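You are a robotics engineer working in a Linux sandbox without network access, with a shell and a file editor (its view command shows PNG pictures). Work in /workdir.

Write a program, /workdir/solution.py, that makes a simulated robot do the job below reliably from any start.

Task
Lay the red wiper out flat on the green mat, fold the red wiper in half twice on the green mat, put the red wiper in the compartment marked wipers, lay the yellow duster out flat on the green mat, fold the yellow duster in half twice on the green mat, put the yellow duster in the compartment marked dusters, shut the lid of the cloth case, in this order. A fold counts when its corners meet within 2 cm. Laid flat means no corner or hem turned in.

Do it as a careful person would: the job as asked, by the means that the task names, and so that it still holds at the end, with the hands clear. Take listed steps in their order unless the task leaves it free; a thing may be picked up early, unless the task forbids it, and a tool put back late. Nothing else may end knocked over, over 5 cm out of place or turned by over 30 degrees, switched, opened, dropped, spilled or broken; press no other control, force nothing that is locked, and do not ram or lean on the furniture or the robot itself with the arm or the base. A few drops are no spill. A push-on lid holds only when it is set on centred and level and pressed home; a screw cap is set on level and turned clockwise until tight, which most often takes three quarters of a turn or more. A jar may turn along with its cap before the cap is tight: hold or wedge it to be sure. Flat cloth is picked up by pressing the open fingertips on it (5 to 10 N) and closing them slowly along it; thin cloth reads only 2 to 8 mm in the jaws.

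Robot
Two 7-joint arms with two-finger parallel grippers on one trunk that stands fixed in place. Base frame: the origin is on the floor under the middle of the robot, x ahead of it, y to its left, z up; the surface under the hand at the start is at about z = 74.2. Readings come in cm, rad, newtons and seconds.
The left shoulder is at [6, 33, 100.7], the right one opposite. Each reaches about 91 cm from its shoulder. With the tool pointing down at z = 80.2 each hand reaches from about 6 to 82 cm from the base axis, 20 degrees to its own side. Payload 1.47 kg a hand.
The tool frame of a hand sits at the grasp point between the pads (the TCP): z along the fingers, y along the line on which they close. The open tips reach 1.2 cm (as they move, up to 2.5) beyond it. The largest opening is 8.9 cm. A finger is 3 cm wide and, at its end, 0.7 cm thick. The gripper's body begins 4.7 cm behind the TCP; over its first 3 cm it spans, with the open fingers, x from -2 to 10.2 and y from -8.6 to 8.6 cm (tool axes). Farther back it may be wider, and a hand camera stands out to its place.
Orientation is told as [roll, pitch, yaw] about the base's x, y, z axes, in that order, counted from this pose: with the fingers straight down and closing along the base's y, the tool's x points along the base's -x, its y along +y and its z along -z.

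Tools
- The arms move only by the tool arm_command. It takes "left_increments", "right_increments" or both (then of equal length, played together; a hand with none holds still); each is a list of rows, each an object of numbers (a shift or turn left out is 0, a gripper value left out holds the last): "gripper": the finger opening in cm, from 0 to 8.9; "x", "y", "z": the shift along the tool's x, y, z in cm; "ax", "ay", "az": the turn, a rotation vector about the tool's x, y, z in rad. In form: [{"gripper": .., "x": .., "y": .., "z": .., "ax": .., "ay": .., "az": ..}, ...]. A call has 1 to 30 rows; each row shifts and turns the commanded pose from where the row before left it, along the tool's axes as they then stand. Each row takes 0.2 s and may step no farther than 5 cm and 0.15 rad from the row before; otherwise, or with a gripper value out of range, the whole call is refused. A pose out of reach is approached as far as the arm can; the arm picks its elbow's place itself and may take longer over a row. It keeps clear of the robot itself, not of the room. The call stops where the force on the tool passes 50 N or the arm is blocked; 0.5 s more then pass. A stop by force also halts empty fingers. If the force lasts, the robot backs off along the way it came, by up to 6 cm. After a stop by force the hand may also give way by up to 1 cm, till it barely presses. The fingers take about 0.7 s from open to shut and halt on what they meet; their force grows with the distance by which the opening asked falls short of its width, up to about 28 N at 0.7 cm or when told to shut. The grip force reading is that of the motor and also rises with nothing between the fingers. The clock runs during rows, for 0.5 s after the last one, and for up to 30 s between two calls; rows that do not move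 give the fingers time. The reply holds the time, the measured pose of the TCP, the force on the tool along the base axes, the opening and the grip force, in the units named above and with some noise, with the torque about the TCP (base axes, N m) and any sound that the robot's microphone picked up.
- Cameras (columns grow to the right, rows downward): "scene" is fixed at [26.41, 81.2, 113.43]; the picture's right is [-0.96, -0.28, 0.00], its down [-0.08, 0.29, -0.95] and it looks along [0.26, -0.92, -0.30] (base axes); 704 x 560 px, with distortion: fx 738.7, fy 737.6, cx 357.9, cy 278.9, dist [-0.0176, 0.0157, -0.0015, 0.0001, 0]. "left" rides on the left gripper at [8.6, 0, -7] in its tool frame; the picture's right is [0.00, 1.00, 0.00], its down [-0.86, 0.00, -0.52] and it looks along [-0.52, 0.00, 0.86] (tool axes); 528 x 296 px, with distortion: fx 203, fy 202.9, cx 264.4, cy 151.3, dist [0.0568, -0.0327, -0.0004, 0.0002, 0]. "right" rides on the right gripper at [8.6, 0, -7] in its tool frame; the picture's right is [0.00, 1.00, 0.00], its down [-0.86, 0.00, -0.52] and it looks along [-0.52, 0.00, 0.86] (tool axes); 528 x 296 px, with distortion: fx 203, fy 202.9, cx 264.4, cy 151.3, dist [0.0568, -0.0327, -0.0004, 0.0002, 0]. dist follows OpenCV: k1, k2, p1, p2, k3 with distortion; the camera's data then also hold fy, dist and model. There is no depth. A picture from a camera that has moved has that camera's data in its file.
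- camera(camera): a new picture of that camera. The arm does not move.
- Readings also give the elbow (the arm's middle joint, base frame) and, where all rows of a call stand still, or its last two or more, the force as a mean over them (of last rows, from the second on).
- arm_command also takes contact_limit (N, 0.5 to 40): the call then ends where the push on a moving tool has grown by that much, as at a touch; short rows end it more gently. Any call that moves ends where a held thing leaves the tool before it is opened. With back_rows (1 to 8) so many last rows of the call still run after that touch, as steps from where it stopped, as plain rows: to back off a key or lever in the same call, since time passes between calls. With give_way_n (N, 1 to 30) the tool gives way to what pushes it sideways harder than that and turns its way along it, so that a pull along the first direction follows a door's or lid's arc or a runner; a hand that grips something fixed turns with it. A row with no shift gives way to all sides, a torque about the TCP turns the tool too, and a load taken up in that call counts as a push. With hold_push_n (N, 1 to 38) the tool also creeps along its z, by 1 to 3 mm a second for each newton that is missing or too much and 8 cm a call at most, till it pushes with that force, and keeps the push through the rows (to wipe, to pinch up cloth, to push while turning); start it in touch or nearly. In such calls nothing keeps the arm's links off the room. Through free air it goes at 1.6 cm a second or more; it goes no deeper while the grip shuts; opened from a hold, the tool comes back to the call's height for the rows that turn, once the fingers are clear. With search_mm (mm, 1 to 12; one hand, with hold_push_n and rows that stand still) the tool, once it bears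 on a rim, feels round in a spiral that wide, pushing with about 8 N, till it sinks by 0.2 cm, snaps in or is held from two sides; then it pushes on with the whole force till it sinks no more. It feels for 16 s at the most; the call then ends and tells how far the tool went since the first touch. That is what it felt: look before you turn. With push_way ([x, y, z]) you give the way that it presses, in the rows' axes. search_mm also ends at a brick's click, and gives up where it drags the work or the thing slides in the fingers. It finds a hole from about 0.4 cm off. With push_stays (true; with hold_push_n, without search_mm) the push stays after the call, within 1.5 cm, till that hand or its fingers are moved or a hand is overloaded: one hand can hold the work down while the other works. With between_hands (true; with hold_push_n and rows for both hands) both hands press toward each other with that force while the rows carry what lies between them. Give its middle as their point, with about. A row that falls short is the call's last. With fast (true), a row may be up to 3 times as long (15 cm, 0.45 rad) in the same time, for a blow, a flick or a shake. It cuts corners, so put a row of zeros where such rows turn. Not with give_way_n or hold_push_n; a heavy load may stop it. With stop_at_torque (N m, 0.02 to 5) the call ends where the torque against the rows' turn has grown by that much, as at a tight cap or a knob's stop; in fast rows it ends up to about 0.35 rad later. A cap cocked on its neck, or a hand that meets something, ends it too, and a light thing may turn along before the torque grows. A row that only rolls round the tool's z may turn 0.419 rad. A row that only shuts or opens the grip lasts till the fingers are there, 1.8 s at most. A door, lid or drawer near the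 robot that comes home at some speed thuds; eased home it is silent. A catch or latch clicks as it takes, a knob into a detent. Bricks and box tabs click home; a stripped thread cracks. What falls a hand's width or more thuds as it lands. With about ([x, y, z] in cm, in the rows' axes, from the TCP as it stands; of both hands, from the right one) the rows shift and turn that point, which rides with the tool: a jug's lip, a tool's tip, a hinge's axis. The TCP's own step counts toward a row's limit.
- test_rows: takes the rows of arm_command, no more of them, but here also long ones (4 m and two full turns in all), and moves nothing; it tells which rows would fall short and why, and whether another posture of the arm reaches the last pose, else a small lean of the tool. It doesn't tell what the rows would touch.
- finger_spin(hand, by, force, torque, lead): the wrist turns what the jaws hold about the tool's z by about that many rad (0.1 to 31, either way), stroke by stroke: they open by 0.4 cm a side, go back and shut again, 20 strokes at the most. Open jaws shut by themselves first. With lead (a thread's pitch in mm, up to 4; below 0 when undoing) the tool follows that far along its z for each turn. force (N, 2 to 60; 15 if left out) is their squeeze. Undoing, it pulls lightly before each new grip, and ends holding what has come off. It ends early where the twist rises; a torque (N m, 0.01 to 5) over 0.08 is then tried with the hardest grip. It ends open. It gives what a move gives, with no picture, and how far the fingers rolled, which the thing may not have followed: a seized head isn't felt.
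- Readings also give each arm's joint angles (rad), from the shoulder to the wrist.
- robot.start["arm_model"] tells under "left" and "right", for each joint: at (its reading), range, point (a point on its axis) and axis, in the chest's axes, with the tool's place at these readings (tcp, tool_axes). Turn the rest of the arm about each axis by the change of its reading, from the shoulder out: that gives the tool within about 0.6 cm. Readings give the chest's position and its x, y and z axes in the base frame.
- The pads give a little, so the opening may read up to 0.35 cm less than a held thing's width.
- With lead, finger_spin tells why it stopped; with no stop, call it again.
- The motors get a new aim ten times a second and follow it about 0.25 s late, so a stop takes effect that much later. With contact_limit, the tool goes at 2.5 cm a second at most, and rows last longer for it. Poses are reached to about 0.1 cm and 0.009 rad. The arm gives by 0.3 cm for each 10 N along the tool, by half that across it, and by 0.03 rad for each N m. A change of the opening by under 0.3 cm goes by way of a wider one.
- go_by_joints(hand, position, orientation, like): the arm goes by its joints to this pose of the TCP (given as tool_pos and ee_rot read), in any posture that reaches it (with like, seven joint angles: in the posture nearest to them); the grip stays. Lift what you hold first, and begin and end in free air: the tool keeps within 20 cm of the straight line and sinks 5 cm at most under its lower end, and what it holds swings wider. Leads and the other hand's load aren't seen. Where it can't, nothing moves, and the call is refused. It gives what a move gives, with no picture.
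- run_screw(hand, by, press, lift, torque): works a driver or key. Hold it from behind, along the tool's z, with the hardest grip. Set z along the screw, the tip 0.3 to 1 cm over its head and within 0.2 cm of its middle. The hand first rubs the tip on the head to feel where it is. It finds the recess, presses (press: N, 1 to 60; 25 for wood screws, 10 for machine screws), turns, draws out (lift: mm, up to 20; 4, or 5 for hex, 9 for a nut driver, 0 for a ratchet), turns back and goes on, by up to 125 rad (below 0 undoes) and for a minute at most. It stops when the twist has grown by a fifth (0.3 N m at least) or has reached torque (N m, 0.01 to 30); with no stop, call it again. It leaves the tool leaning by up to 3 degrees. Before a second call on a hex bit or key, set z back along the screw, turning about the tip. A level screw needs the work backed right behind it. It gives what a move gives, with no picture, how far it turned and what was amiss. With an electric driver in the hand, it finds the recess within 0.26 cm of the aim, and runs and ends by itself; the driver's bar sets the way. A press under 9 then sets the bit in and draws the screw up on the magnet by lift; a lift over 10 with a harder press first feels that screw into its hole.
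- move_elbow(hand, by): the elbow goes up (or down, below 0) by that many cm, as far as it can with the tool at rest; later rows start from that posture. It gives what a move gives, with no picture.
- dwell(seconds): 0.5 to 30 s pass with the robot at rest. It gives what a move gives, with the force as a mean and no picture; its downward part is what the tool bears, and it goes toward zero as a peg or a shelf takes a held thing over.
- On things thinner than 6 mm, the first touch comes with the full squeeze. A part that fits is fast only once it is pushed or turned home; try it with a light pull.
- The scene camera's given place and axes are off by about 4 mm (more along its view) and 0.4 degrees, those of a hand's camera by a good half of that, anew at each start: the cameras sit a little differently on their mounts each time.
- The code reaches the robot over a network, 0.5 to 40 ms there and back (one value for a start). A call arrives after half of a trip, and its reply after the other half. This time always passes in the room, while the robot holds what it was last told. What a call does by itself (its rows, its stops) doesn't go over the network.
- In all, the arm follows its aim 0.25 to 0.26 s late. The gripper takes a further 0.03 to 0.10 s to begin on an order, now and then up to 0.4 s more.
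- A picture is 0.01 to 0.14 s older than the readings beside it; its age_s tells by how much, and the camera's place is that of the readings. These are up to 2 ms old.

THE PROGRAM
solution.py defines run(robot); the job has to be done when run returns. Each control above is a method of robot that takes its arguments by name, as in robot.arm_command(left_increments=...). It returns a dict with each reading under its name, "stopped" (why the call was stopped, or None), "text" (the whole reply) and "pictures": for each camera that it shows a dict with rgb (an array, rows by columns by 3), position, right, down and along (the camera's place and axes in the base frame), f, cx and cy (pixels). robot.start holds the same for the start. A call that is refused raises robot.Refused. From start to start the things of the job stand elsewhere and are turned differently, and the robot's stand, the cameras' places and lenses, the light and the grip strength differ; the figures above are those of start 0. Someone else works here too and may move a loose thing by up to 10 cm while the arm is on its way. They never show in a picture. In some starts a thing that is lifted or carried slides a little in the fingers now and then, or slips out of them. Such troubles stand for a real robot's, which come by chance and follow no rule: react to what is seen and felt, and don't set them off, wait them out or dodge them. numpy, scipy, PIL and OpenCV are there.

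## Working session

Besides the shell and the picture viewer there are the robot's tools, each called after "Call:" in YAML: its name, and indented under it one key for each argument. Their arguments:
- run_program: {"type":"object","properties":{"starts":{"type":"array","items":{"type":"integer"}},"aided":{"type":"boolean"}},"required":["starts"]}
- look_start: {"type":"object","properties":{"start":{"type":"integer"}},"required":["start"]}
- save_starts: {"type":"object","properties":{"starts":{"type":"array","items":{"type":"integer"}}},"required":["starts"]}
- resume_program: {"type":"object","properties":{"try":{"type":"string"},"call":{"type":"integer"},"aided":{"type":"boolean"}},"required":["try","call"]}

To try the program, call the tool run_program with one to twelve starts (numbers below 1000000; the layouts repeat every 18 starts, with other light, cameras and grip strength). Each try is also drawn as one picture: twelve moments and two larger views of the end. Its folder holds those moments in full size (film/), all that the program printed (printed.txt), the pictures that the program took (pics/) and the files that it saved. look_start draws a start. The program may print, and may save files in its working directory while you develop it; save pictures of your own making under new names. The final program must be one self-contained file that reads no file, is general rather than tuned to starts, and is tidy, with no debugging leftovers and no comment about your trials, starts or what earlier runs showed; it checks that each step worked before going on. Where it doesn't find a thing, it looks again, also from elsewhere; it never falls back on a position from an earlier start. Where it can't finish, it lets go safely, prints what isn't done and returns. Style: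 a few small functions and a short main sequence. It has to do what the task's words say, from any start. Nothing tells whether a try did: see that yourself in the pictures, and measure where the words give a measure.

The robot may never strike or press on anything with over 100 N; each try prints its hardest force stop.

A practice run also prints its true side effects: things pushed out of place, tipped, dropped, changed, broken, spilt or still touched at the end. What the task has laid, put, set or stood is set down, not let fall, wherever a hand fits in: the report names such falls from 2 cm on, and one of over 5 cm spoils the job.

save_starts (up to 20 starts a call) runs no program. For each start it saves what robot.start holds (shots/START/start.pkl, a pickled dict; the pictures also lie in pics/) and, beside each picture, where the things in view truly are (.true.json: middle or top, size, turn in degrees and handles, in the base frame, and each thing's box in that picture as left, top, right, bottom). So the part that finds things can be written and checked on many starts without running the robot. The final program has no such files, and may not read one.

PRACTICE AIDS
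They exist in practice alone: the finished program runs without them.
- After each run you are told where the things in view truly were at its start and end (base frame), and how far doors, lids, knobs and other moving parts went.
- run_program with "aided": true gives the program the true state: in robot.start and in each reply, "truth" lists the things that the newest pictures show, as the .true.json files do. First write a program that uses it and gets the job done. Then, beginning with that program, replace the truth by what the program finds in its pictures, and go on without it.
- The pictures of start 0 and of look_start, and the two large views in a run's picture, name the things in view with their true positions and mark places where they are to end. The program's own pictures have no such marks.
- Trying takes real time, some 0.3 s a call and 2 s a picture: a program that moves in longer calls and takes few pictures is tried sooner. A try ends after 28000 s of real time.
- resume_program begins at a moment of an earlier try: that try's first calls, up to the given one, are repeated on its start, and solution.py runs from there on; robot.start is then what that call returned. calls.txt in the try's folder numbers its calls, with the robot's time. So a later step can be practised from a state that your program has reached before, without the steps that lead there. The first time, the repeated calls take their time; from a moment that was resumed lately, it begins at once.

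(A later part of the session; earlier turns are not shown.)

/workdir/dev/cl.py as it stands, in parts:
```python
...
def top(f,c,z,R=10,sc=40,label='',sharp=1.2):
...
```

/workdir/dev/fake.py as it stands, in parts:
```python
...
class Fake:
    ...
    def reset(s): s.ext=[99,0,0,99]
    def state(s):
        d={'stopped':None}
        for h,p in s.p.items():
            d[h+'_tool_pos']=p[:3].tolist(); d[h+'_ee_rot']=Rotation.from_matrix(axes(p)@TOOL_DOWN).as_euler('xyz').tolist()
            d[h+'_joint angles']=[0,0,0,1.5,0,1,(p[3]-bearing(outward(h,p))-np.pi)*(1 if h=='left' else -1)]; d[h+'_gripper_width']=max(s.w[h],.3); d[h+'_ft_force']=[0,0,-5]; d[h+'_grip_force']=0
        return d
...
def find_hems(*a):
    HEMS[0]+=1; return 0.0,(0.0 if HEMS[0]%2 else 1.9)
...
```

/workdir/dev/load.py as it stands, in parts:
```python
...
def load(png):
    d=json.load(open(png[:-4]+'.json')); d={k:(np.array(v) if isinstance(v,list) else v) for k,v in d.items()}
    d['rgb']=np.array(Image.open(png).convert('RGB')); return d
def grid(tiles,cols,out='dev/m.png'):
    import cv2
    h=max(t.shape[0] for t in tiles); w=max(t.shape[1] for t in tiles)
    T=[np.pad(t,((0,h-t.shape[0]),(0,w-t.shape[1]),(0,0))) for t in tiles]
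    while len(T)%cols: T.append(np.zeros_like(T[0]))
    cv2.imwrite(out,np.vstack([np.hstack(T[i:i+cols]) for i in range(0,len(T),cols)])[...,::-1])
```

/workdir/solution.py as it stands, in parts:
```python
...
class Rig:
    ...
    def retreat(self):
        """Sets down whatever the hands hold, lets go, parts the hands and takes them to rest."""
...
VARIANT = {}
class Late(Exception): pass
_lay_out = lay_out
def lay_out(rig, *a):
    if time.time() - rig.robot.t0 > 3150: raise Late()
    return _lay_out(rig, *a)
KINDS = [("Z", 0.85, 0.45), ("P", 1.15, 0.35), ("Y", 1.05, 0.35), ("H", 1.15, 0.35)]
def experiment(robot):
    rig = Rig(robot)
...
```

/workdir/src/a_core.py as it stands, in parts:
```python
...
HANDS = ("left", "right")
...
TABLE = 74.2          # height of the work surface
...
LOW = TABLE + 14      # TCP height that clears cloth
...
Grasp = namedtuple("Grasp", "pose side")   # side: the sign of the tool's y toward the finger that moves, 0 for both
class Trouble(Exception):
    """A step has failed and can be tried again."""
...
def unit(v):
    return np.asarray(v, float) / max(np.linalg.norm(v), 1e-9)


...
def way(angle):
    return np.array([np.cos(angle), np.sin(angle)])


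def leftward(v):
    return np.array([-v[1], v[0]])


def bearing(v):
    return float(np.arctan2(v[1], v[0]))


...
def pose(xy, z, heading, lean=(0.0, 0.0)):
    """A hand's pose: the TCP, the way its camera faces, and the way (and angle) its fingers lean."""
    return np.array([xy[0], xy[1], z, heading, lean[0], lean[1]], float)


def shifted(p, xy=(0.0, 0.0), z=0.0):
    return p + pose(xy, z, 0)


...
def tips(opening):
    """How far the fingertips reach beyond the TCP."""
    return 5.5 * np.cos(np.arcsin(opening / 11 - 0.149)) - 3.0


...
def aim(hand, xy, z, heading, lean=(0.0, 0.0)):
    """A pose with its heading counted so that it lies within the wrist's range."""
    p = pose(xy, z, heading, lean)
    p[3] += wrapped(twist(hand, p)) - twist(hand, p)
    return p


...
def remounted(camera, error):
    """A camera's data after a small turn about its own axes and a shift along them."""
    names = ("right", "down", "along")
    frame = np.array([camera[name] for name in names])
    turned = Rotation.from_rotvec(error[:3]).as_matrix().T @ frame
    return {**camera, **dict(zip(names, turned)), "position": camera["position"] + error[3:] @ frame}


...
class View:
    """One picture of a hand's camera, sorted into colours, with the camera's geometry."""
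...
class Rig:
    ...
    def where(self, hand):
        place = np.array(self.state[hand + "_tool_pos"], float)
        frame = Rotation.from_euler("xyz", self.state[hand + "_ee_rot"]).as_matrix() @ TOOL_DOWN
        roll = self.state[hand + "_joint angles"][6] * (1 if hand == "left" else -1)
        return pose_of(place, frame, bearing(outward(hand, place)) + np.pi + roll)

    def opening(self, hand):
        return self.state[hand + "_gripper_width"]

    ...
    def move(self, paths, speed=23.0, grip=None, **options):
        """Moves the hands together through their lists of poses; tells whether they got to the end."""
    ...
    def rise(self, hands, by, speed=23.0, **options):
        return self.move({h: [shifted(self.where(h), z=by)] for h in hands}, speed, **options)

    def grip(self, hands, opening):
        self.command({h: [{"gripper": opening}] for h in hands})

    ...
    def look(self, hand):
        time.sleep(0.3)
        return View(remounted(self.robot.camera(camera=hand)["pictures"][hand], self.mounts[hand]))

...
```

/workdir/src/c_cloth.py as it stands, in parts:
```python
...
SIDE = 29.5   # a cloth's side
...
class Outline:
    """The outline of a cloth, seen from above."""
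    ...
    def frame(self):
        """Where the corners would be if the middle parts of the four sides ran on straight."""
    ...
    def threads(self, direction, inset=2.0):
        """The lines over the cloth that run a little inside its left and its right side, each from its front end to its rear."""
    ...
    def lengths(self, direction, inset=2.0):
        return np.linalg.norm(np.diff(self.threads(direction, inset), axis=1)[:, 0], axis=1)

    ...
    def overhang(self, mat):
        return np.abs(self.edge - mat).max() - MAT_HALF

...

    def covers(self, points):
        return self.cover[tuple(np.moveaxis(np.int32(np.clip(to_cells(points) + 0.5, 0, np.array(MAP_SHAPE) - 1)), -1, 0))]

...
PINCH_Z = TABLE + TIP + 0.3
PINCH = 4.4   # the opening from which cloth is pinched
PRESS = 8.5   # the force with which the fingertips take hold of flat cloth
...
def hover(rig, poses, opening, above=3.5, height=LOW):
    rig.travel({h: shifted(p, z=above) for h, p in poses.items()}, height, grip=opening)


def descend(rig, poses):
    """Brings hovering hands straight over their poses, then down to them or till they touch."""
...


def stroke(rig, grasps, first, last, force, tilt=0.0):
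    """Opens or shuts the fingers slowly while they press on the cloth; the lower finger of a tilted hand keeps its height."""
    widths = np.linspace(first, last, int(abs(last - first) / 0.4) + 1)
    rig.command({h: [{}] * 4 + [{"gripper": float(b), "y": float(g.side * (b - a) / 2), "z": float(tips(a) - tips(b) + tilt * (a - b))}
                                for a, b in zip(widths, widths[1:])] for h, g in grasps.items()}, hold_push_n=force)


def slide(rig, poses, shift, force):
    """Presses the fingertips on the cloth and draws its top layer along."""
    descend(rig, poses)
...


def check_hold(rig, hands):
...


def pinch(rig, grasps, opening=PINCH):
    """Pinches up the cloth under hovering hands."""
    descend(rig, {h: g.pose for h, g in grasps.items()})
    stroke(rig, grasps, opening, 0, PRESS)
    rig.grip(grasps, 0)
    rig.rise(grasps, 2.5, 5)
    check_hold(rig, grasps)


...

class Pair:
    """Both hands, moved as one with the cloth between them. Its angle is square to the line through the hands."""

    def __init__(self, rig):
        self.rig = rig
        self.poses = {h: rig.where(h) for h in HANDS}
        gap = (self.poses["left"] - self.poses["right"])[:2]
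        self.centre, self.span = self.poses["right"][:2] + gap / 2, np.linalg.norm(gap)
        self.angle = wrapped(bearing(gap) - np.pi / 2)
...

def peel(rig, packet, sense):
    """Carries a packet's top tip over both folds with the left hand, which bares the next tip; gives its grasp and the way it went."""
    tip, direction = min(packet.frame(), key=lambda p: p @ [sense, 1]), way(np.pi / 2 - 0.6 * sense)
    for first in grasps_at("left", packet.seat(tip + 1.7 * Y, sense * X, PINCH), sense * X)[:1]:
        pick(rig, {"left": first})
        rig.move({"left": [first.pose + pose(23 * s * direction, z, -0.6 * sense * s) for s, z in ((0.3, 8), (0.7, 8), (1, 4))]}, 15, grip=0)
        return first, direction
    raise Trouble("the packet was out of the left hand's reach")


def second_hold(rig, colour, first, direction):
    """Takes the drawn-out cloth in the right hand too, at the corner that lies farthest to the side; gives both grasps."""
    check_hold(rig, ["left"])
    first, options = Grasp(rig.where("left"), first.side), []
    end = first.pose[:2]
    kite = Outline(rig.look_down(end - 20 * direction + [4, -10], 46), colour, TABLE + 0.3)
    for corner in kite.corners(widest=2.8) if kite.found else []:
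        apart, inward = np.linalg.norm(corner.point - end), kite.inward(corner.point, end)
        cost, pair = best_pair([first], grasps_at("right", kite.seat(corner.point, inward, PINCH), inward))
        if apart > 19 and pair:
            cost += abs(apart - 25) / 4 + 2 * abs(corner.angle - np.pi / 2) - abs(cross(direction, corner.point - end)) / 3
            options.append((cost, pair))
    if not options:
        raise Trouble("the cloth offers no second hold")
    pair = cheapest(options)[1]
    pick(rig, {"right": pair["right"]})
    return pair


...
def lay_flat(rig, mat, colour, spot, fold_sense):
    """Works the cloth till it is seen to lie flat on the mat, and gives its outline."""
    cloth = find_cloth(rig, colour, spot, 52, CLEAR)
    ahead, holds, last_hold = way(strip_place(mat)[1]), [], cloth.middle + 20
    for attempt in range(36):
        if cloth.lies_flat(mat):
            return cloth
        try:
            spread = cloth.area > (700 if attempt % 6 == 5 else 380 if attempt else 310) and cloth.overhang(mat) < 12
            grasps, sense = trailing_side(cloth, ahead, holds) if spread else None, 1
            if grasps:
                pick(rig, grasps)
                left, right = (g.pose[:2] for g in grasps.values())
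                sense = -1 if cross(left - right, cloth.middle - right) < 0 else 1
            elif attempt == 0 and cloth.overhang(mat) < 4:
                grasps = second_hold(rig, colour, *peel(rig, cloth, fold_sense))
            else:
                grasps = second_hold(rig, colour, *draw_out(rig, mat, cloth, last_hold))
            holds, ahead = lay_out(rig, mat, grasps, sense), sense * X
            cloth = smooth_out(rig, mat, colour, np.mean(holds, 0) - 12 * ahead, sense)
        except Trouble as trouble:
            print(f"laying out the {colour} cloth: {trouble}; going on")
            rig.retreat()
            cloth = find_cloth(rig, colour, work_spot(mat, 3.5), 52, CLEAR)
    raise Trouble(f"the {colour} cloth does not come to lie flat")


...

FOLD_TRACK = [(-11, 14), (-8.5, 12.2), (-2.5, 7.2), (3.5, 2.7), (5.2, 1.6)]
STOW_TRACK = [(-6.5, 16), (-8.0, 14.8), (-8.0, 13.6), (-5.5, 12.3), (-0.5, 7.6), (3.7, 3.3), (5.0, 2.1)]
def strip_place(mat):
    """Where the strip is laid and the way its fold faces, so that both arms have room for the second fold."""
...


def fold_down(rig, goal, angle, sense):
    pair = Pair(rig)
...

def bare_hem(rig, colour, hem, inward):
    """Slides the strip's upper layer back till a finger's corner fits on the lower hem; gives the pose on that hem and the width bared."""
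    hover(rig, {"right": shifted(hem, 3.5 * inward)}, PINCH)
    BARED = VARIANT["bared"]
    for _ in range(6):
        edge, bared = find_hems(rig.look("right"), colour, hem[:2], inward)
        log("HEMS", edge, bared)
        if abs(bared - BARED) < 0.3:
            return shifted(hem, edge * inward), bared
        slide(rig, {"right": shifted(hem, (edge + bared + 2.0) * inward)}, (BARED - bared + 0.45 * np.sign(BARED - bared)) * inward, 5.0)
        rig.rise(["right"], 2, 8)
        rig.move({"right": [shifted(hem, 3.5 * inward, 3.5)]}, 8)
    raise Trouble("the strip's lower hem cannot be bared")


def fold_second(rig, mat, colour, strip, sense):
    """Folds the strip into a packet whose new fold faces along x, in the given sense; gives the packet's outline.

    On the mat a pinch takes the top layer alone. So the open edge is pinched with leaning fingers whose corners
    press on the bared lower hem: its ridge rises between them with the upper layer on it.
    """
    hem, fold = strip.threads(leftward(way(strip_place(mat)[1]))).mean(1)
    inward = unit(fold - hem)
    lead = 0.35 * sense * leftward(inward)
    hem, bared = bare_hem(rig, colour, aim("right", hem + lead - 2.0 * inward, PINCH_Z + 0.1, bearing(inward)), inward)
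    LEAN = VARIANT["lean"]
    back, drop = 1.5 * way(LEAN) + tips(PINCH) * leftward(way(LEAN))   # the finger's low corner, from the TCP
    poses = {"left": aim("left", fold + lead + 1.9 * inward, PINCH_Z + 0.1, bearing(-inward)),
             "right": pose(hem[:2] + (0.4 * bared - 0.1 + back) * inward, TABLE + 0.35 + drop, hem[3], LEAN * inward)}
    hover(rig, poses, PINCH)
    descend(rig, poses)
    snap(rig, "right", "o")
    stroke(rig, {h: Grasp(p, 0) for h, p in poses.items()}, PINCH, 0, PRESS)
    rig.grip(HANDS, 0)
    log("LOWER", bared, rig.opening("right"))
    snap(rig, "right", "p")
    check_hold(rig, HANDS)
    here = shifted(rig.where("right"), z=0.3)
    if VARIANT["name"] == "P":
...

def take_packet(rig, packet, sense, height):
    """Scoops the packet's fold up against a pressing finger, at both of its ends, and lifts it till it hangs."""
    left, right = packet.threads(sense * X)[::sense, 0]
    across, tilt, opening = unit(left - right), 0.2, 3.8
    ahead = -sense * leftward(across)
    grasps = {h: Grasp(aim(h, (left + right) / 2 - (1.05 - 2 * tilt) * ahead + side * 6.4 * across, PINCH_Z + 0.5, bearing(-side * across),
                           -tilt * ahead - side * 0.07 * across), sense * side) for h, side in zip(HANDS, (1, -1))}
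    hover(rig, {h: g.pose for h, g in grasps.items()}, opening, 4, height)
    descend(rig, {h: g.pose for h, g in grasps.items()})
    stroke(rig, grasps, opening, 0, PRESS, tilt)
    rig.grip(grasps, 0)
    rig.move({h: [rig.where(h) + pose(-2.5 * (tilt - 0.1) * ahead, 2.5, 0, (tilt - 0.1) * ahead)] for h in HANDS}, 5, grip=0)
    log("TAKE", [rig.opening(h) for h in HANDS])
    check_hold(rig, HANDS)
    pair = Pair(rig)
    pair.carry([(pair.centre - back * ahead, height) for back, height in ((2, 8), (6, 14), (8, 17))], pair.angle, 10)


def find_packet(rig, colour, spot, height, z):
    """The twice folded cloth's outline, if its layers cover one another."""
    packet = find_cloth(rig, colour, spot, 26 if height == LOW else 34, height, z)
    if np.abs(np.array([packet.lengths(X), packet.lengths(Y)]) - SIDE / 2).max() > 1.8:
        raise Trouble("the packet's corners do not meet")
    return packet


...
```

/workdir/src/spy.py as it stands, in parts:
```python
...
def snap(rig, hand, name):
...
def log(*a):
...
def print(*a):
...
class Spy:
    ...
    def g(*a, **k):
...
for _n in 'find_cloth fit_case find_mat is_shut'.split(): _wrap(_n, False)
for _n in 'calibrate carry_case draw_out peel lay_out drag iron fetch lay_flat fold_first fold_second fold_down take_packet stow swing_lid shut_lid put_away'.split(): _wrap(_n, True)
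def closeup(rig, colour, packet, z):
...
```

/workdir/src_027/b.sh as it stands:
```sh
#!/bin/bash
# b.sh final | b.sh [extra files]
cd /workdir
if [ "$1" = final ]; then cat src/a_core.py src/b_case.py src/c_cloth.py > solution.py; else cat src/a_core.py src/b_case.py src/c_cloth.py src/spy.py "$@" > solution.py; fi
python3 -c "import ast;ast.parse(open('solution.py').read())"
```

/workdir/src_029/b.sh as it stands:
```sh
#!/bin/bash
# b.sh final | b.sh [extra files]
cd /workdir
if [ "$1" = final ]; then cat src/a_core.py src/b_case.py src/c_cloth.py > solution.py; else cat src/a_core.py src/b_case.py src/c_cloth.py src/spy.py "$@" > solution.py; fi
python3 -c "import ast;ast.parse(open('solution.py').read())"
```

View /workdir/dev/m.png

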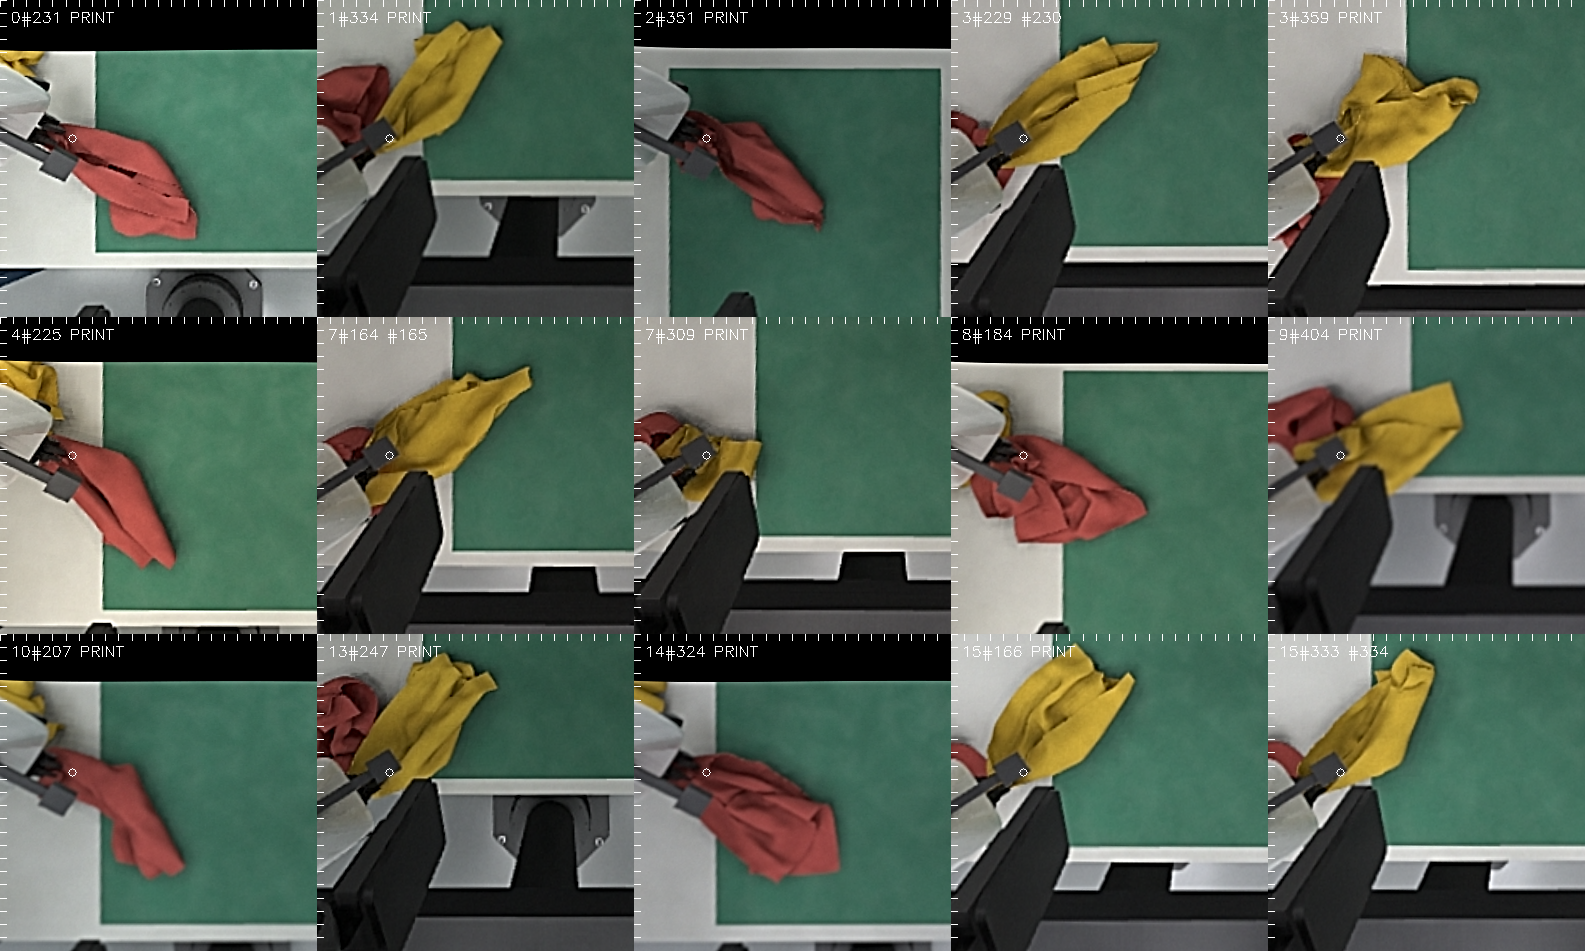

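```bash
cd /workdir; grep -n "last_hold" src_029/c_cloth.py | tail -4; cat > dev/pm.py <<'E'
import sys,glob,json; A=sys.argv[1:]
exec(open('/workdir/dev/cl.py').read().split("if __name__")[0]); exec(open('/workdir/src/b_case.py').read()); exec(open('/workdir/src/c_cloth.py').read())
T=[]
for run in A:
  for d in sorted(glob.glob(f'/workdir/runs/{run}_*'),key=lambda d:int(d.split('start')[1])):
    L=open(d+'/log.txt').read().split('\n'); st=d.split('start')[1]; mount=np.zeros(6); step=''; J=[]
    for i,l in enumerate(L):
        if l.startswith('MOUNT'): mount=np.array(json.loads(re.search(r'\[.*?\]',l).group(0)))
        if l.startswith('>>'):
            if l!='>> fold_down' or step!='fold_second': step=l[3:]
            J=[]
        m=re.match(r'#(\d+) t=.* l:.*w=(\S+) .* r:.*w=(\S+)',l)
        if m and float(m.group(3))<1.5: J.append(m.group(3))
        m=re.match(r'#(\d+) pic (\S+)',l)
        if m and not L[i-1].startswith(('CLOSE','SNAP')): last=m
        if l.startswith('== find_cloth') and step in('fold_second','take_packet','stow','carry_case') and float(re.search(r'area=(\d+)',l).group(1))<330:
            pics=[re.match(r'#(\d+) pic (\S+)',x) for x in L[max(i-12,0):i]]; k=[j for j,x in enumerate(L[max(i-12,0):i]) if x.startswith('CLOSE')]
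            pics=[p for p in pics[:k[-1] if k else None] if p]
            if not pics: continue
            f=f'{d}/{pics[-1].group(2)}'
            v=View(remounted(load(f),mount*('right' in f))); best=None
            mid=np.array(eval(re.search(r'mid=(\[.*?\])',l).group(1)))
            os_=[Outline(v,c,TABLE+.6) for c in('red','yellow')]; o=min(os_,key=lambda o:np.linalg.norm(o.middle-mid) if o.found else 99)
            if not o.found: continue
            fr=o.frame(); out=-min(cv2.pointPolygonTest(np.float32(fr),tuple(map(float,p)),True) for p in o.edge)
            box=cv2.minAreaRect(np.float32(o.edge))[1]; tip=max(np.linalg.norm(o.edge-p,axis=1).min() for p in fr)
            print(run,f'{st}#{pics[-1].group(1)}',step[:6],f'A={o.area:.0f} box={max(box):.1f},{min(box):.1f} out={out:.1f} tip={tip:.1f}',np.round(np.r_[o.lengths(X),o.lengths(Y)],1),' '.join(J[-4:]))
            T.append(top(f,o.middle,TABLE+.6,10,9.5,f'{st}#{pics[-1].group(1)} {o.area:.0f} {max(box):.1f} {out:.1f}',1.6))
grid(T,8,'/workdir/dev/m.png')
E
python3 dev/pm.py 030
```

```text
291:    last_hold[:] = first.pose[:2]
293:    last_hold[:] = end
406:    ahead, holds, last_hold = way(strip_place(mat)[1]), [], cloth.middle + [20 * sense, 20]
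418:                grasps = open_up(rig, mat, colour, cloth, last_hold)
030 0#197 fold_s A=230 box=16.1,15.8 out=0.6 tip=1.5 [15.6 15.5 15.  14.8] 0.31 0.31
030 0#215 take_p A=225 box=15.7,15.7 out=0.6 tip=1.3 [15.  15.5 14.8 14.1] 0.62 0.49 0.49 0.49
030 0#404 fold_s A=243 box=16.7,15.9 out=0.6 tip=1.7 [15.7 15.6 15.2 15.2] 0.3 0.3
030 0#423 carry_ A=239 box=16.6,15.7 out=0.5 tip=1.7 [15.4 15.4 15.1 15. ] 
030 0#438 take_p A=238 box=16.2,16.1 out=0.6 tip=1.4 [15.6 15.3 14.8 15.7] 0.44 0.4 0.46 0.46
030 1#316 fold_s A=270 box=19.2,18.5 out=1.8 tip=6.3 [16.7 14.6 14.9 16.1] 0.21 0.21
030 2#318 fold_s A=218 box=15.3,15.2 out=1.2 tip=0.9 [14.8 15.1 14.8 15. ] 0.3 0.3
030 2#336 take_p A=230 box=16.6,15.4 out=0.8 tip=1.6 [14.7 16.3 15.2 14.1] 0.21 0.21 0.21 0.21
030 3#195 fold_s A=226 box=15.7,15.4 out=0.6 tip=0.7 [15.  15.2 15.  15.3] 0.3 0.3
030 3#214 take_p A=223 box=16.0,15.5 out=0.8 tip=1.3 [14.2 14.9 14.7 15.9] 0.41 0.41 0.41 0.41
030 3#340 fold_s A=257 box=18.4,18.4 out=1.2 tip=3.3 [16.7 14.8 14.3 13.7] 0.27 0.27
030 4#192 fold_s A=220 box=15.5,15.5 out=0.5 tip=1.1 [15.3 15.3 15.4 14.8] 0.35 0.35
030 4#210 take_p A=216 box=15.7,15.2 out=0.4 tip=1.3 [14.9 14.8 15.  14.4] 0.41 0.41 0.41 0.41
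030 7#149 fold_s A=249 box=19.4,17.7 out=1.3 tip=3.7 [13.7 14.8 14.8 13.7] 0.25 0.25
030 7#277 fold_s A=233 box=16.9,16.1 out=0.5 tip=2.6 [15.2 15.6 14.4 15.4] 0.22 0.22
030 7#294 take_p A=238 box=17.7,16.1 out=0.6 tip=2.3 [14.5 15.5 14.6 15.4] 0.24 0.24 0.24 0.24
030 8#166 fold_s A=243 box=17.6,17.3 out=1.5 tip=2.6 [17.6 14.7 16.4 14.5] 1.13 0.85
030 9#386 fold_s A=261 box=20.2,17.6 out=1.4 tip=4.5 [15.5 14.5 14.4  8.6] 1.07 1.07
030 10#174 fold_s A=218 box=15.2,15.2 out=0.3 tip=1.0 [15.  14.7 14.7 14.5] 0.24 0.24
030 10#192 take_p A=223 box=15.4,15.0 out=0.1 tip=0.8 [15.1 15.  14.8 14.8] 0.47 0.47 0.47 0.47
030 13#229 fold_s A=260 box=18.1,16.6 out=0.2 tip=2.4 [15.4 14.8 14.9 16.7] 0.22 0.29
030 14#291 fold_s A=221 box=15.4,15.1 out=0.6 tip=1.1 [15.  15.2 14.9 14.7] 0.28 0.3
030 14#309 take_p A=227 box=15.8,15.3 out=0.5 tip=1.4 [15.3 15.1 14.7 15. ] 0.37 0.37 0.37 0.37
030 14#436 fold_s A=219 box=15.7,15.0 out=0.3 tip=1.2 [14.9 14.8 14.6 14.7] 0.26 0.26
030 14#454 take_p A=217 box=16.0,14.8 out=0.3 tip=0.9 [14.8 14.7 14.7 14.5] 0.33 0.33 0.33 0.33
030 15#148 fold_s A=243 box=18.7,17.2 out=1.1 tip=3.3 [15.3 14.8 14.7 11.8] 0.28 0.28
030 15#301 fold_s A=222 box=16.1,15.2 out=0.3 tip=1.2 [14.9 15.2 14.4 14.7] 0.37 0.37
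030 15#318 take_p A=223 box=16.1,15.0 out=0.3 tip=0.9 [14.6 14.7 14.6 15.6] 0.6 0.6 0.6 0.6
030 15#446 fold_s A=268 box=19.4,18.9 out=1.1 tip=8.8 [17.3 15.1 14.4 16. ] 0.19 0.19
```

View /workdir/dev/m.png

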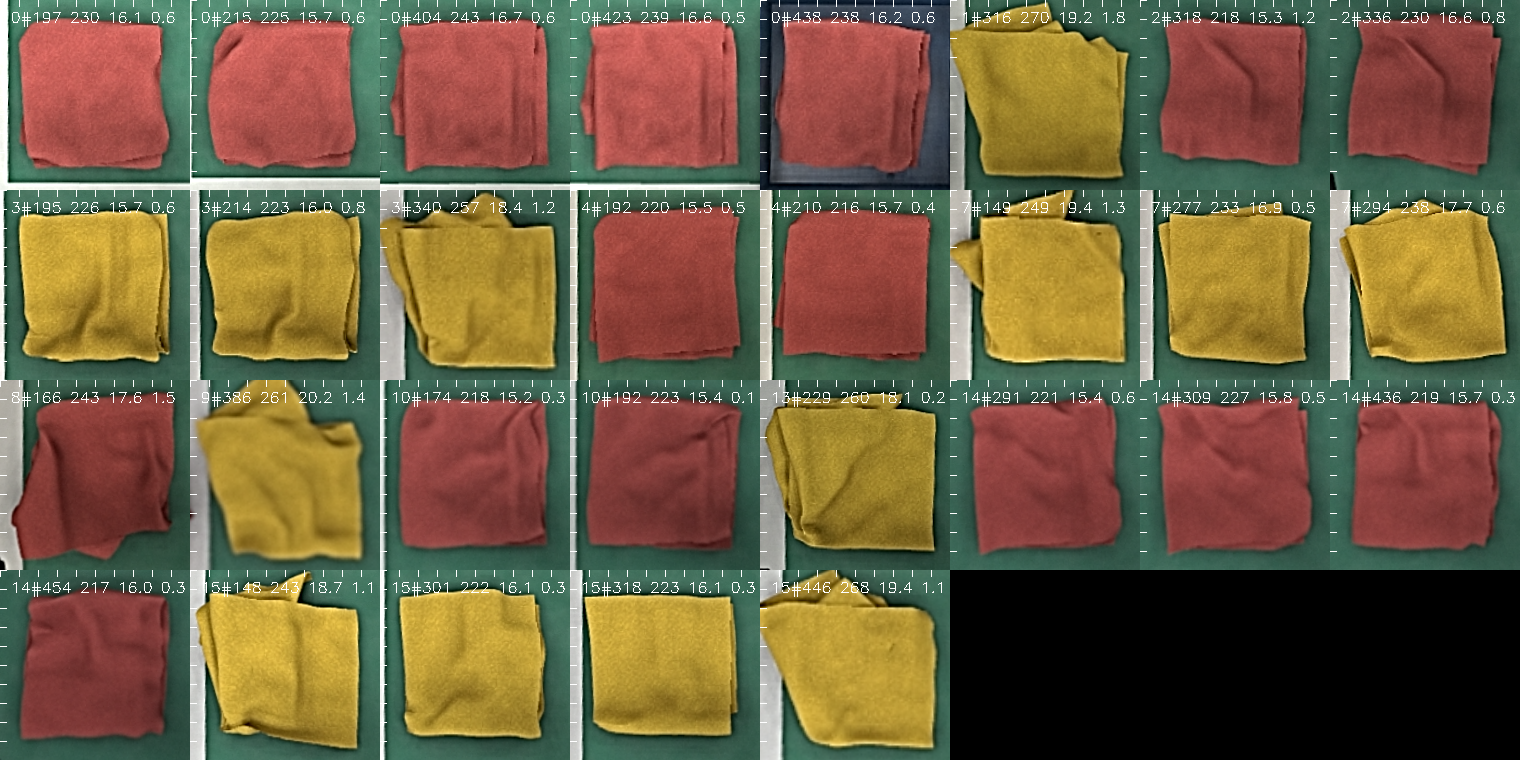

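```bash
cd /workdir; cp -r src src_030; python3 - <<'E'
import re
s=open('src/c_cloth.py').read()
def cut(a,b,new):
    global s
    i=s.index(a); j=s.index(b,i); s=s[:i]+new+s[j:]
def rep(a,b):
    global s
    assert s.count(a)==1,(a,s.count(a)); s=s.replace(a,b)
cut('def peel(','def second_hold(','')
rep('''            elif attempt == 0 and cloth.overhang(mat) < 4:
                grasps = second_hold(rig, colour, *peel(rig, cloth, fold_sense))
''','')
rep('[], cloth.middle + 20','[], cloth.middle + [20 * fold_sense, 20]')
rep('''def stroke(rig''','''def press(rig, hands):
    """Lowers hands that are almost in touch till each is felt to bear on the cloth with the force for pinching."""
    for _ in range(10):
        missing = {h: PRESS - rig.state[h + "_ft_force"][2] for h in hands}
        if max(map(abs, missing.values())) < 1.6:
            return
        rig.move({h: [shifted(rig.where(h), z=-0.024 * force)] * 3 for h, force in missing.items()})
    raise Trouble("the fingertips do not come to bear on the cloth")


def stroke(rig''')
cut('def bare_hem(','def take_packet(','''def bare_hem(rig, colour, hem, inward):
    """Slides the strip's upper layer back till a finger's corner fits on the lower hem; gives the pose on that hem and the width bared."""
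    hover(rig, {"right": shifted(hem, 3.5 * inward)}, PINCH)
    for _ in range(6):
        edge, bared = find_hems(rig.look("right"), colour, hem[:2], inward)
        if abs(bared - BARED) < 0.3:
            return shifted(hem, edge * inward), bared
        slide(rig, {"right": shifted(hem, (edge + bared + 2.0) * inward)}, (BARED - bared + 0.45 * np.sign(BARED - bared)) * inward, 5.0)
        rig.rise(["right"], 2, 8)
        rig.move({"right": [shifted(hem, 3.5 * inward, 3.5)]}, 8)
    raise Trouble("the strip's lower hem cannot be bared")


def fold_second(rig, mat, colour, strip, sense):
    """Folds the strip into a packet whose new fold faces along x, in the given sense; gives the packet's outline.

    On the mat a pinch takes the top layer alone. So the open edge is pinched with leaning fingers whose corners
    press on the bared lower hem: its ridge rises between them with the upper layer on it.
    """
    hem, fold = strip.threads(leftward(way(strip_place(mat)[1]))).mean(1)
    inward, lean = unit(fold - hem), 0.45
    lead = 0.25 * sense * leftward(inward)
    hem, bared = bare_hem(rig, colour, aim("right", hem + lead - 2.0 * inward, PINCH_Z + 0.1, bearing(inward)), inward)
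    back, drop = 1.5 * way(lean) + tips(PINCH) * leftward(way(lean))   # the finger's low corner, from the TCP
    poses = {"left": aim("left", fold + lead + 1.9 * inward, PINCH_Z + 0.1, bearing(-inward)),
             "right": pose(hem[:2] + (0.4 * bared + back) * inward, TABLE + 0.35 + drop, hem[3], lean * inward)}
    hover(rig, poses, PINCH)
    descend(rig, poses)
    press(rig, HANDS)
    pinch_up(rig, {h: Grasp(p, 0) for h, p in poses.items()}, PINCH)
    if not 0.255 < rig.opening("right") < 0.8:
        raise Trouble("the jaws do not hold both hems")
    spot = np.clip([47.5, 10.0], mat - 11.5, mat + 11.5)
    fold_down(rig, spot, 0.0, sense)
    return find_packet(rig, colour, spot, LOW, TABLE + 0.6)


''')
cut('def pinch(','class Pair','''def pinch_up(rig, grasps, opening):
    """Pinches the cloth under the fingertips and lifts it a little."""
    stroke(rig, grasps, opening, 0, PRESS)
    rig.grip(grasps, 0)
    rig.rise(grasps, 2.5, 5, grip=0)
    check_hold(rig, grasps)


def pick(rig, grasps, opening=PINCH):
    poses = {h: g.pose for h, g in grasps.items()}
    hover(rig, poses, opening, 6)
    descend(rig, poses)
    pinch_up(rig, grasps, opening)


''')
rep('    log("TAKE", [rig.opening(h) for h in HANDS])\n','')
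rep('FOLD_TRACK = [','BARED = 0.9   # how much of a strip\'s lower hem is laid bare for the fingers\nFOLD_TRACK = [')
rep('''    if np.abs(np.array([packet.lengths(X), packet.lengths(Y)]) - SIDE / 2).max() > 1.8:
''','''    if not packet.is_square(SIDE / 2):
''')
rep('''    def covers(self''','''    def is_square(self, side):
        """Whether the outline fills a square of this side, corners included, and nothing sticks out by 2 cm."""
        hollow = cdist(self.frame(), self.edge).min(1).max()
        shortest = min(*self.lengths(X), *self.lengths(Y))
        return max(cv2.minAreaRect(np.float32(self.edge))[1]) < side + 2 and shortest > side - 1.1 and hollow < 2.1

    def covers(self''')
rep('''    for _ in range(6):
        park_case''','''    for _ in range(9):
        park_case''')
open('src/c_cloth.py','w').write(s)
E
grep -n "pinch(" src/*.py; grep -n "def fetch" -A16 src/c_cloth.py; grep -l "is_shut" runs/*/log.txt | tail -5; ls runs | tail -70 | tr '\n' ' '; cat dev/fake.py | head -60
```

```text
285:def fetch(rig, mat, cloth, z):
286-    """Lifts the cloth by its middle from where it lies, at a height, and sets it down on the mat."""
287-    hand = "left" if cloth.middle[1] > 0 else "right"
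288-    grasp = Grasp(aim(hand, cloth.seat(cloth.middle, Y, PINCH), z, np.pi), 0)
289-    hover(rig, {hand: grasp.pose}, PINCH, 7, CLEAR)
290-    rig.move({hand: [grasp.pose]}, contact_limit=6)
291-    stroke(rig, {hand: grasp}, PINCH, 0, PRESS)
292-    rig.grip([hand], 0)
293-    goal = pose(work_spot(mat + [0, 10], 5), TABLE + 4.5, grasp.pose[3])
294-    rig.move({hand: [shifted(grasp.pose, z=32), shifted(goal, z=30), shifted(goal, 8 * Y)]}, 15)
295-    rig.grip([hand], PINCH)
296-
297-
298-def draw_out(rig, mat, cloth, last_hold):
299-    """Draws the heap out over the mat by a tip, which the left hand keeps; gives its grasp and the way it went."""
300-    corners = sorted(cloth.corners(), key=lambda c: 6 * abs(c.angle - np.pi / 2) - np.linalg.norm(c.point - last_hold))
301-    grasps = [g for c in corners for g in grasps_at("left", cloth.seat(c.point + 4.6 * c.inward, c.inward, 4.8), c.inward)
runs/024_start3/log.txt
runs/024_start4/log.txt
runs/024_start5/log.txt
runs/024_start6/log.txt
runs/024_start8/log.txt
024_start13 024_start16 024_start17 024_start3 024_start4 024_start5 024_start6 024_start8 024_start9 025_start0 025_start1 025_start10 025_start11 025_start12 025_start14 025_start15 025_start16 025_start2 025_start5 025_start7 025_start9 026_start0 027_start0 027_start1 027_start10 027_start13 027_start14 027_start15 027_start2 027_start3 027_start4 027_start7 027_start8 027_start9 028_start0 028_start1 028_start10 028_start13 028_start14 028_start15 028_start2 028_start3 028_start4 028_start7 028_start8 028_start9 029_start0 029_start1 029_start10 029_start13 029_start14 029_start15 029_start2 029_start3 029_start4 029_start7 029_start8 029_start9 030_start0 030_start1 030_start10 030_start13 030_start14 030_start15 030_start2 030_start3 030_start4 030_start7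 030_start8 030_start9 # kinematic stand-in: runs the fold/stow steps with ideal outlines, prints extreme stretch/twist and the least gap between the hands
import sys
src=''.join(open(f'/workdir/src/{f}.py').read() for f in ('a_core','b_case','c_cloth')); exec(src)
VARIANT={}
class Fake:
    class Refused(Exception): pass
    def __init__(s):
        s.p={h:resting(h) for h in HANDS}; s.w={h:8.9 for h in HANDS}; s.start=s.state(); s.reset()
    def reset(s): s.ext=[99,0,0,99]
    def state(s):
        d={'stopped':None}
        for h,p in s.p.items():
            d[h+'_tool_pos']=p[:3].tolist(); d[h+'_ee_rot']=Rotation.from_matrix(axes(p)@TOOL_DOWN).as_euler('xyz').tolist()
            d[h+'_joint angles']=[0,0,0,1.5,0,1,(p[3]-bearing(outward(h,p))-np.pi)*(1 if h=='left' else -1)]; d[h+'_gripper_width']=max(s.w[h],.3); d[h+'_ft_force']=[0,0,-5]; d[h+'_grip_force']=0
        return d
    def body(s,h):
        p=s.p[h]; F=axes(p); B=[([0,0,1],1.7),([0,0,-6],3),([10,0,-8],2),([-3.5,0,-11],2),([0,0,-13],3.8),([0,0,-19],4),([0,0,-25],4.5)]
        pts=[(p[:3]+F@np.array(b),r) for b,r in B]; w=pts[-1][0]; u=unit(SHOULDER[h]-w)
        return pts+[(w+u*k+[0,0,max(k-7,0)*.5],4.5) for k in (7,13,19)]
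    def arm_command(s,**kw):
        n=max(len(kw.get(h+'_increments',[])) for h in HANDS); assert n<=30
        for i in range(n):
            for h in HANDS:
                if h+'_increments' not in kw: continue
                r=kw[h+'_increments'][i]; p=s.p[h]; F=axes(p); v=[r.get(k,0) for k in 'xyz']; a=[r.get(k,0) for k in ('ax','ay','az')]
                assert np.linalg.norm(v)<=5 and np.linalg.norm(a)<=.15,(v,a)
                s.p[h]=q=pose_of(p[:3]+F@v,F@Rotation.from_rotvec(a).as_matrix(),p[3]); s.w[h]=r.get('gripper',s.w[h])
                s.ext[:3]=min(s.ext[0],stretch(h,q)),max(s.ext[1],stretch(h,q)),max(s.ext[2],abs(twist(h,q)))
            s.ext[3]=min(s.ext[3],min(np.linalg.norm(a-b)-r-q for a,r in s.body('left') for b,q in s.body('right')))
        return s.state()
def box(c,a,b,th=0):
    o=Outline.__new__(Outline); t=np.linspace(0,1,120,endpoint=False)[:,None]; C=np.array([[-a,-b],[a,-b],[a,b],[-a,b]])/2@np.array([way(th),leftward(way(th))])+c
    o.edge=np.vstack([p+(q-p)*t for p,q in zip(C,np.roll(C,-1,0))]); o.middle=np.array(c,float); o.area=a*b; o.found=o.whole=True; o.cover=cv2.fillPoly(np.zeros(MAP_SHAPE,np.uint8),[np.int32(to_cells(o.edge)[:,::-1]+.5)],1)>0; return o
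def find_cloth(rig,colour,spot,distance,height=LOW,z=0):
    rig.look_down(spot,distance,height)
    return box(spot,14.75,29.6,strip_place(mat)[1]) if distance==38 else box(spot,14.9,14.9)
Rig.look=lambda s,h:None
log=snap=lambda *a:None
HEMS=[0]
def find_hems(*a):
    HEMS[0]+=1; return 0.0,(0.0 if HEMS[0]%2 else 1.9)
Rig.holds=lambda s,h:s.robot.w[h]<1
def move_case(rig,mat,case,goal): case[:3]=goal; rig.travel({})
def find_case(rig,case): return case
if __name__=='__main__':
  for m in [(58.8,-14),(43.8,11),(43.8,-14),(48.8,-4),(53.8,1)]:
    for k in (0,1):
        VARIANT.update(name='PH'[k],bared=1.9,lean=(0.35,.45)[k]); sense=1-2*k
        mat=np.array(m,float); f=Fake(); rig=Rig(f); out=[]
        strip=fold_first(rig,mat,'red',box(work_spot(mat,4.5),29.6,29.6)); out.append(np.round(f.ext,1)); f.reset()
        pk=fold_second(rig,mat,'red',strip,sense); out.append(np.round(f.ext,1)); f.reset()
        rig.retreat(); peel(rig,pk,sense); out.append(np.round(f.ext,1)); f.reset(); rig.retreat()
        stow(rig,mat,np.array([0,0,0,1.9]),'red',pk,sense); out.append(np.round(f.ext,1)); f.reset(); rig.retreat()
        print(m,k,*out)
```

```bash
cd /workdir; python3 - <<'E'
s=open('src/spy.py').read()
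s=s.replace("calibrate carry_case draw_out peel lay_out","calibrate carry_case draw_out lay_out")
s+='''
_check_hold = check_hold
def check_hold(rig, hands):
    log('JAWS', [rig.opening(h) for h in hands]); _check_hold(rig, hands)
_find_hems = find_hems
def find_hems(*a):
    out = _find_hems(*a); log('HEMS', *out); return out
_press = press
def press(rig, hands):
    _press(rig, hands); snap(rig, 'right', 'o'); PRESSED.append(1)
PRESSED = []
_pinch_up = pinch_up
def pinch_up(rig, *a):
    try: _pinch_up(rig, *a)
    finally:
        if PRESSED: PRESSED.clear(); snap(rig, 'right', 'd')
'''
open('src/spy.py','w').write(s)
open('dev/x9.py','w').write('''
class Late(Exception): pass
_lay_out = lay_out
def lay_out(rig, *a):
    if time.time() - rig.robot.t0 > 8400: raise Late()
    return _lay_out(rig, *a)
''')
s=open('dev/fake.py').read()
s=s.replace("rig.retreat(); peel(rig,pk,sense); out.append(np.round(f.ext,1)); f.reset(); rig.retreat()","rig.retreat()").replace("else 1.9)","else 0.9)").replace("d[h+'_ft_force']=[0,0,-5]","d[h+'_ft_force']=[0,0,max(0,(TABLE+(2.9 if h=='right' else 2.7)-p[2])*33)]")
open('dev/fake.py','w').write(s)
E
python3 dev/fake.py; src/b.sh dev/x9.py; python3 -m pyflakes solution.py 2>&1 | head
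```

```text
(58.8, -14) 0 [41.9 62.3  2.1  7.5] [27.8 59.8  2.9  8.1] [27.3 62.1  2.8  3.3]
(58.8, -14) 1 [41.9 62.3  2.1  7.5] [28.9 59.8  2.8  8.1] [22.5 59.7  2.8  3.3]
(43.8, 11) 0 [27.3 62.3  2.4  7.3] [30.6 55.6  2.9  8.1] [32.4 62.4  2.6  3.3]
(43.8, 11) 1 [27.3 62.3  2.4  7.3] [30.4 52.5  2.9  8.1] [25.5 53.5  2.7  3.3]
(43.8, -14) 0 [36.  59.5  2.1  6.9] [26.3 59.8  2.9  8.1] [27.1 61.9  2.8  3.3]
(43.8, -14) 1 [36.  59.5  2.1  6.9] [26.6 54.9  2.8  8.1] [22.2 59.5  2.8  3.3]
(48.8, -4) 0 [34.8 62.1  2.3  7.5] [31.7 56.3  2.9  8.1] [31.2 62.1  2.7  3.3]
(48.8, -4) 1 [34.8 62.1  2.3  7.5] [31.5 51.5  2.8  8.1] [24.5 52.8  2.7  3.3]
(53.8, 1) 0 [35.5 62.   2.3  7.5] [30.6 55.6  2.9  8.1] [32.4 62.4  2.6  3.3]
(53.8, 1) 1 [35.5 62.   2.3  7.5] [30.4 52.5  2.8  8.1] [25.5 53.5  2.7  3.3]
python3.13: No module named pyflakes
```

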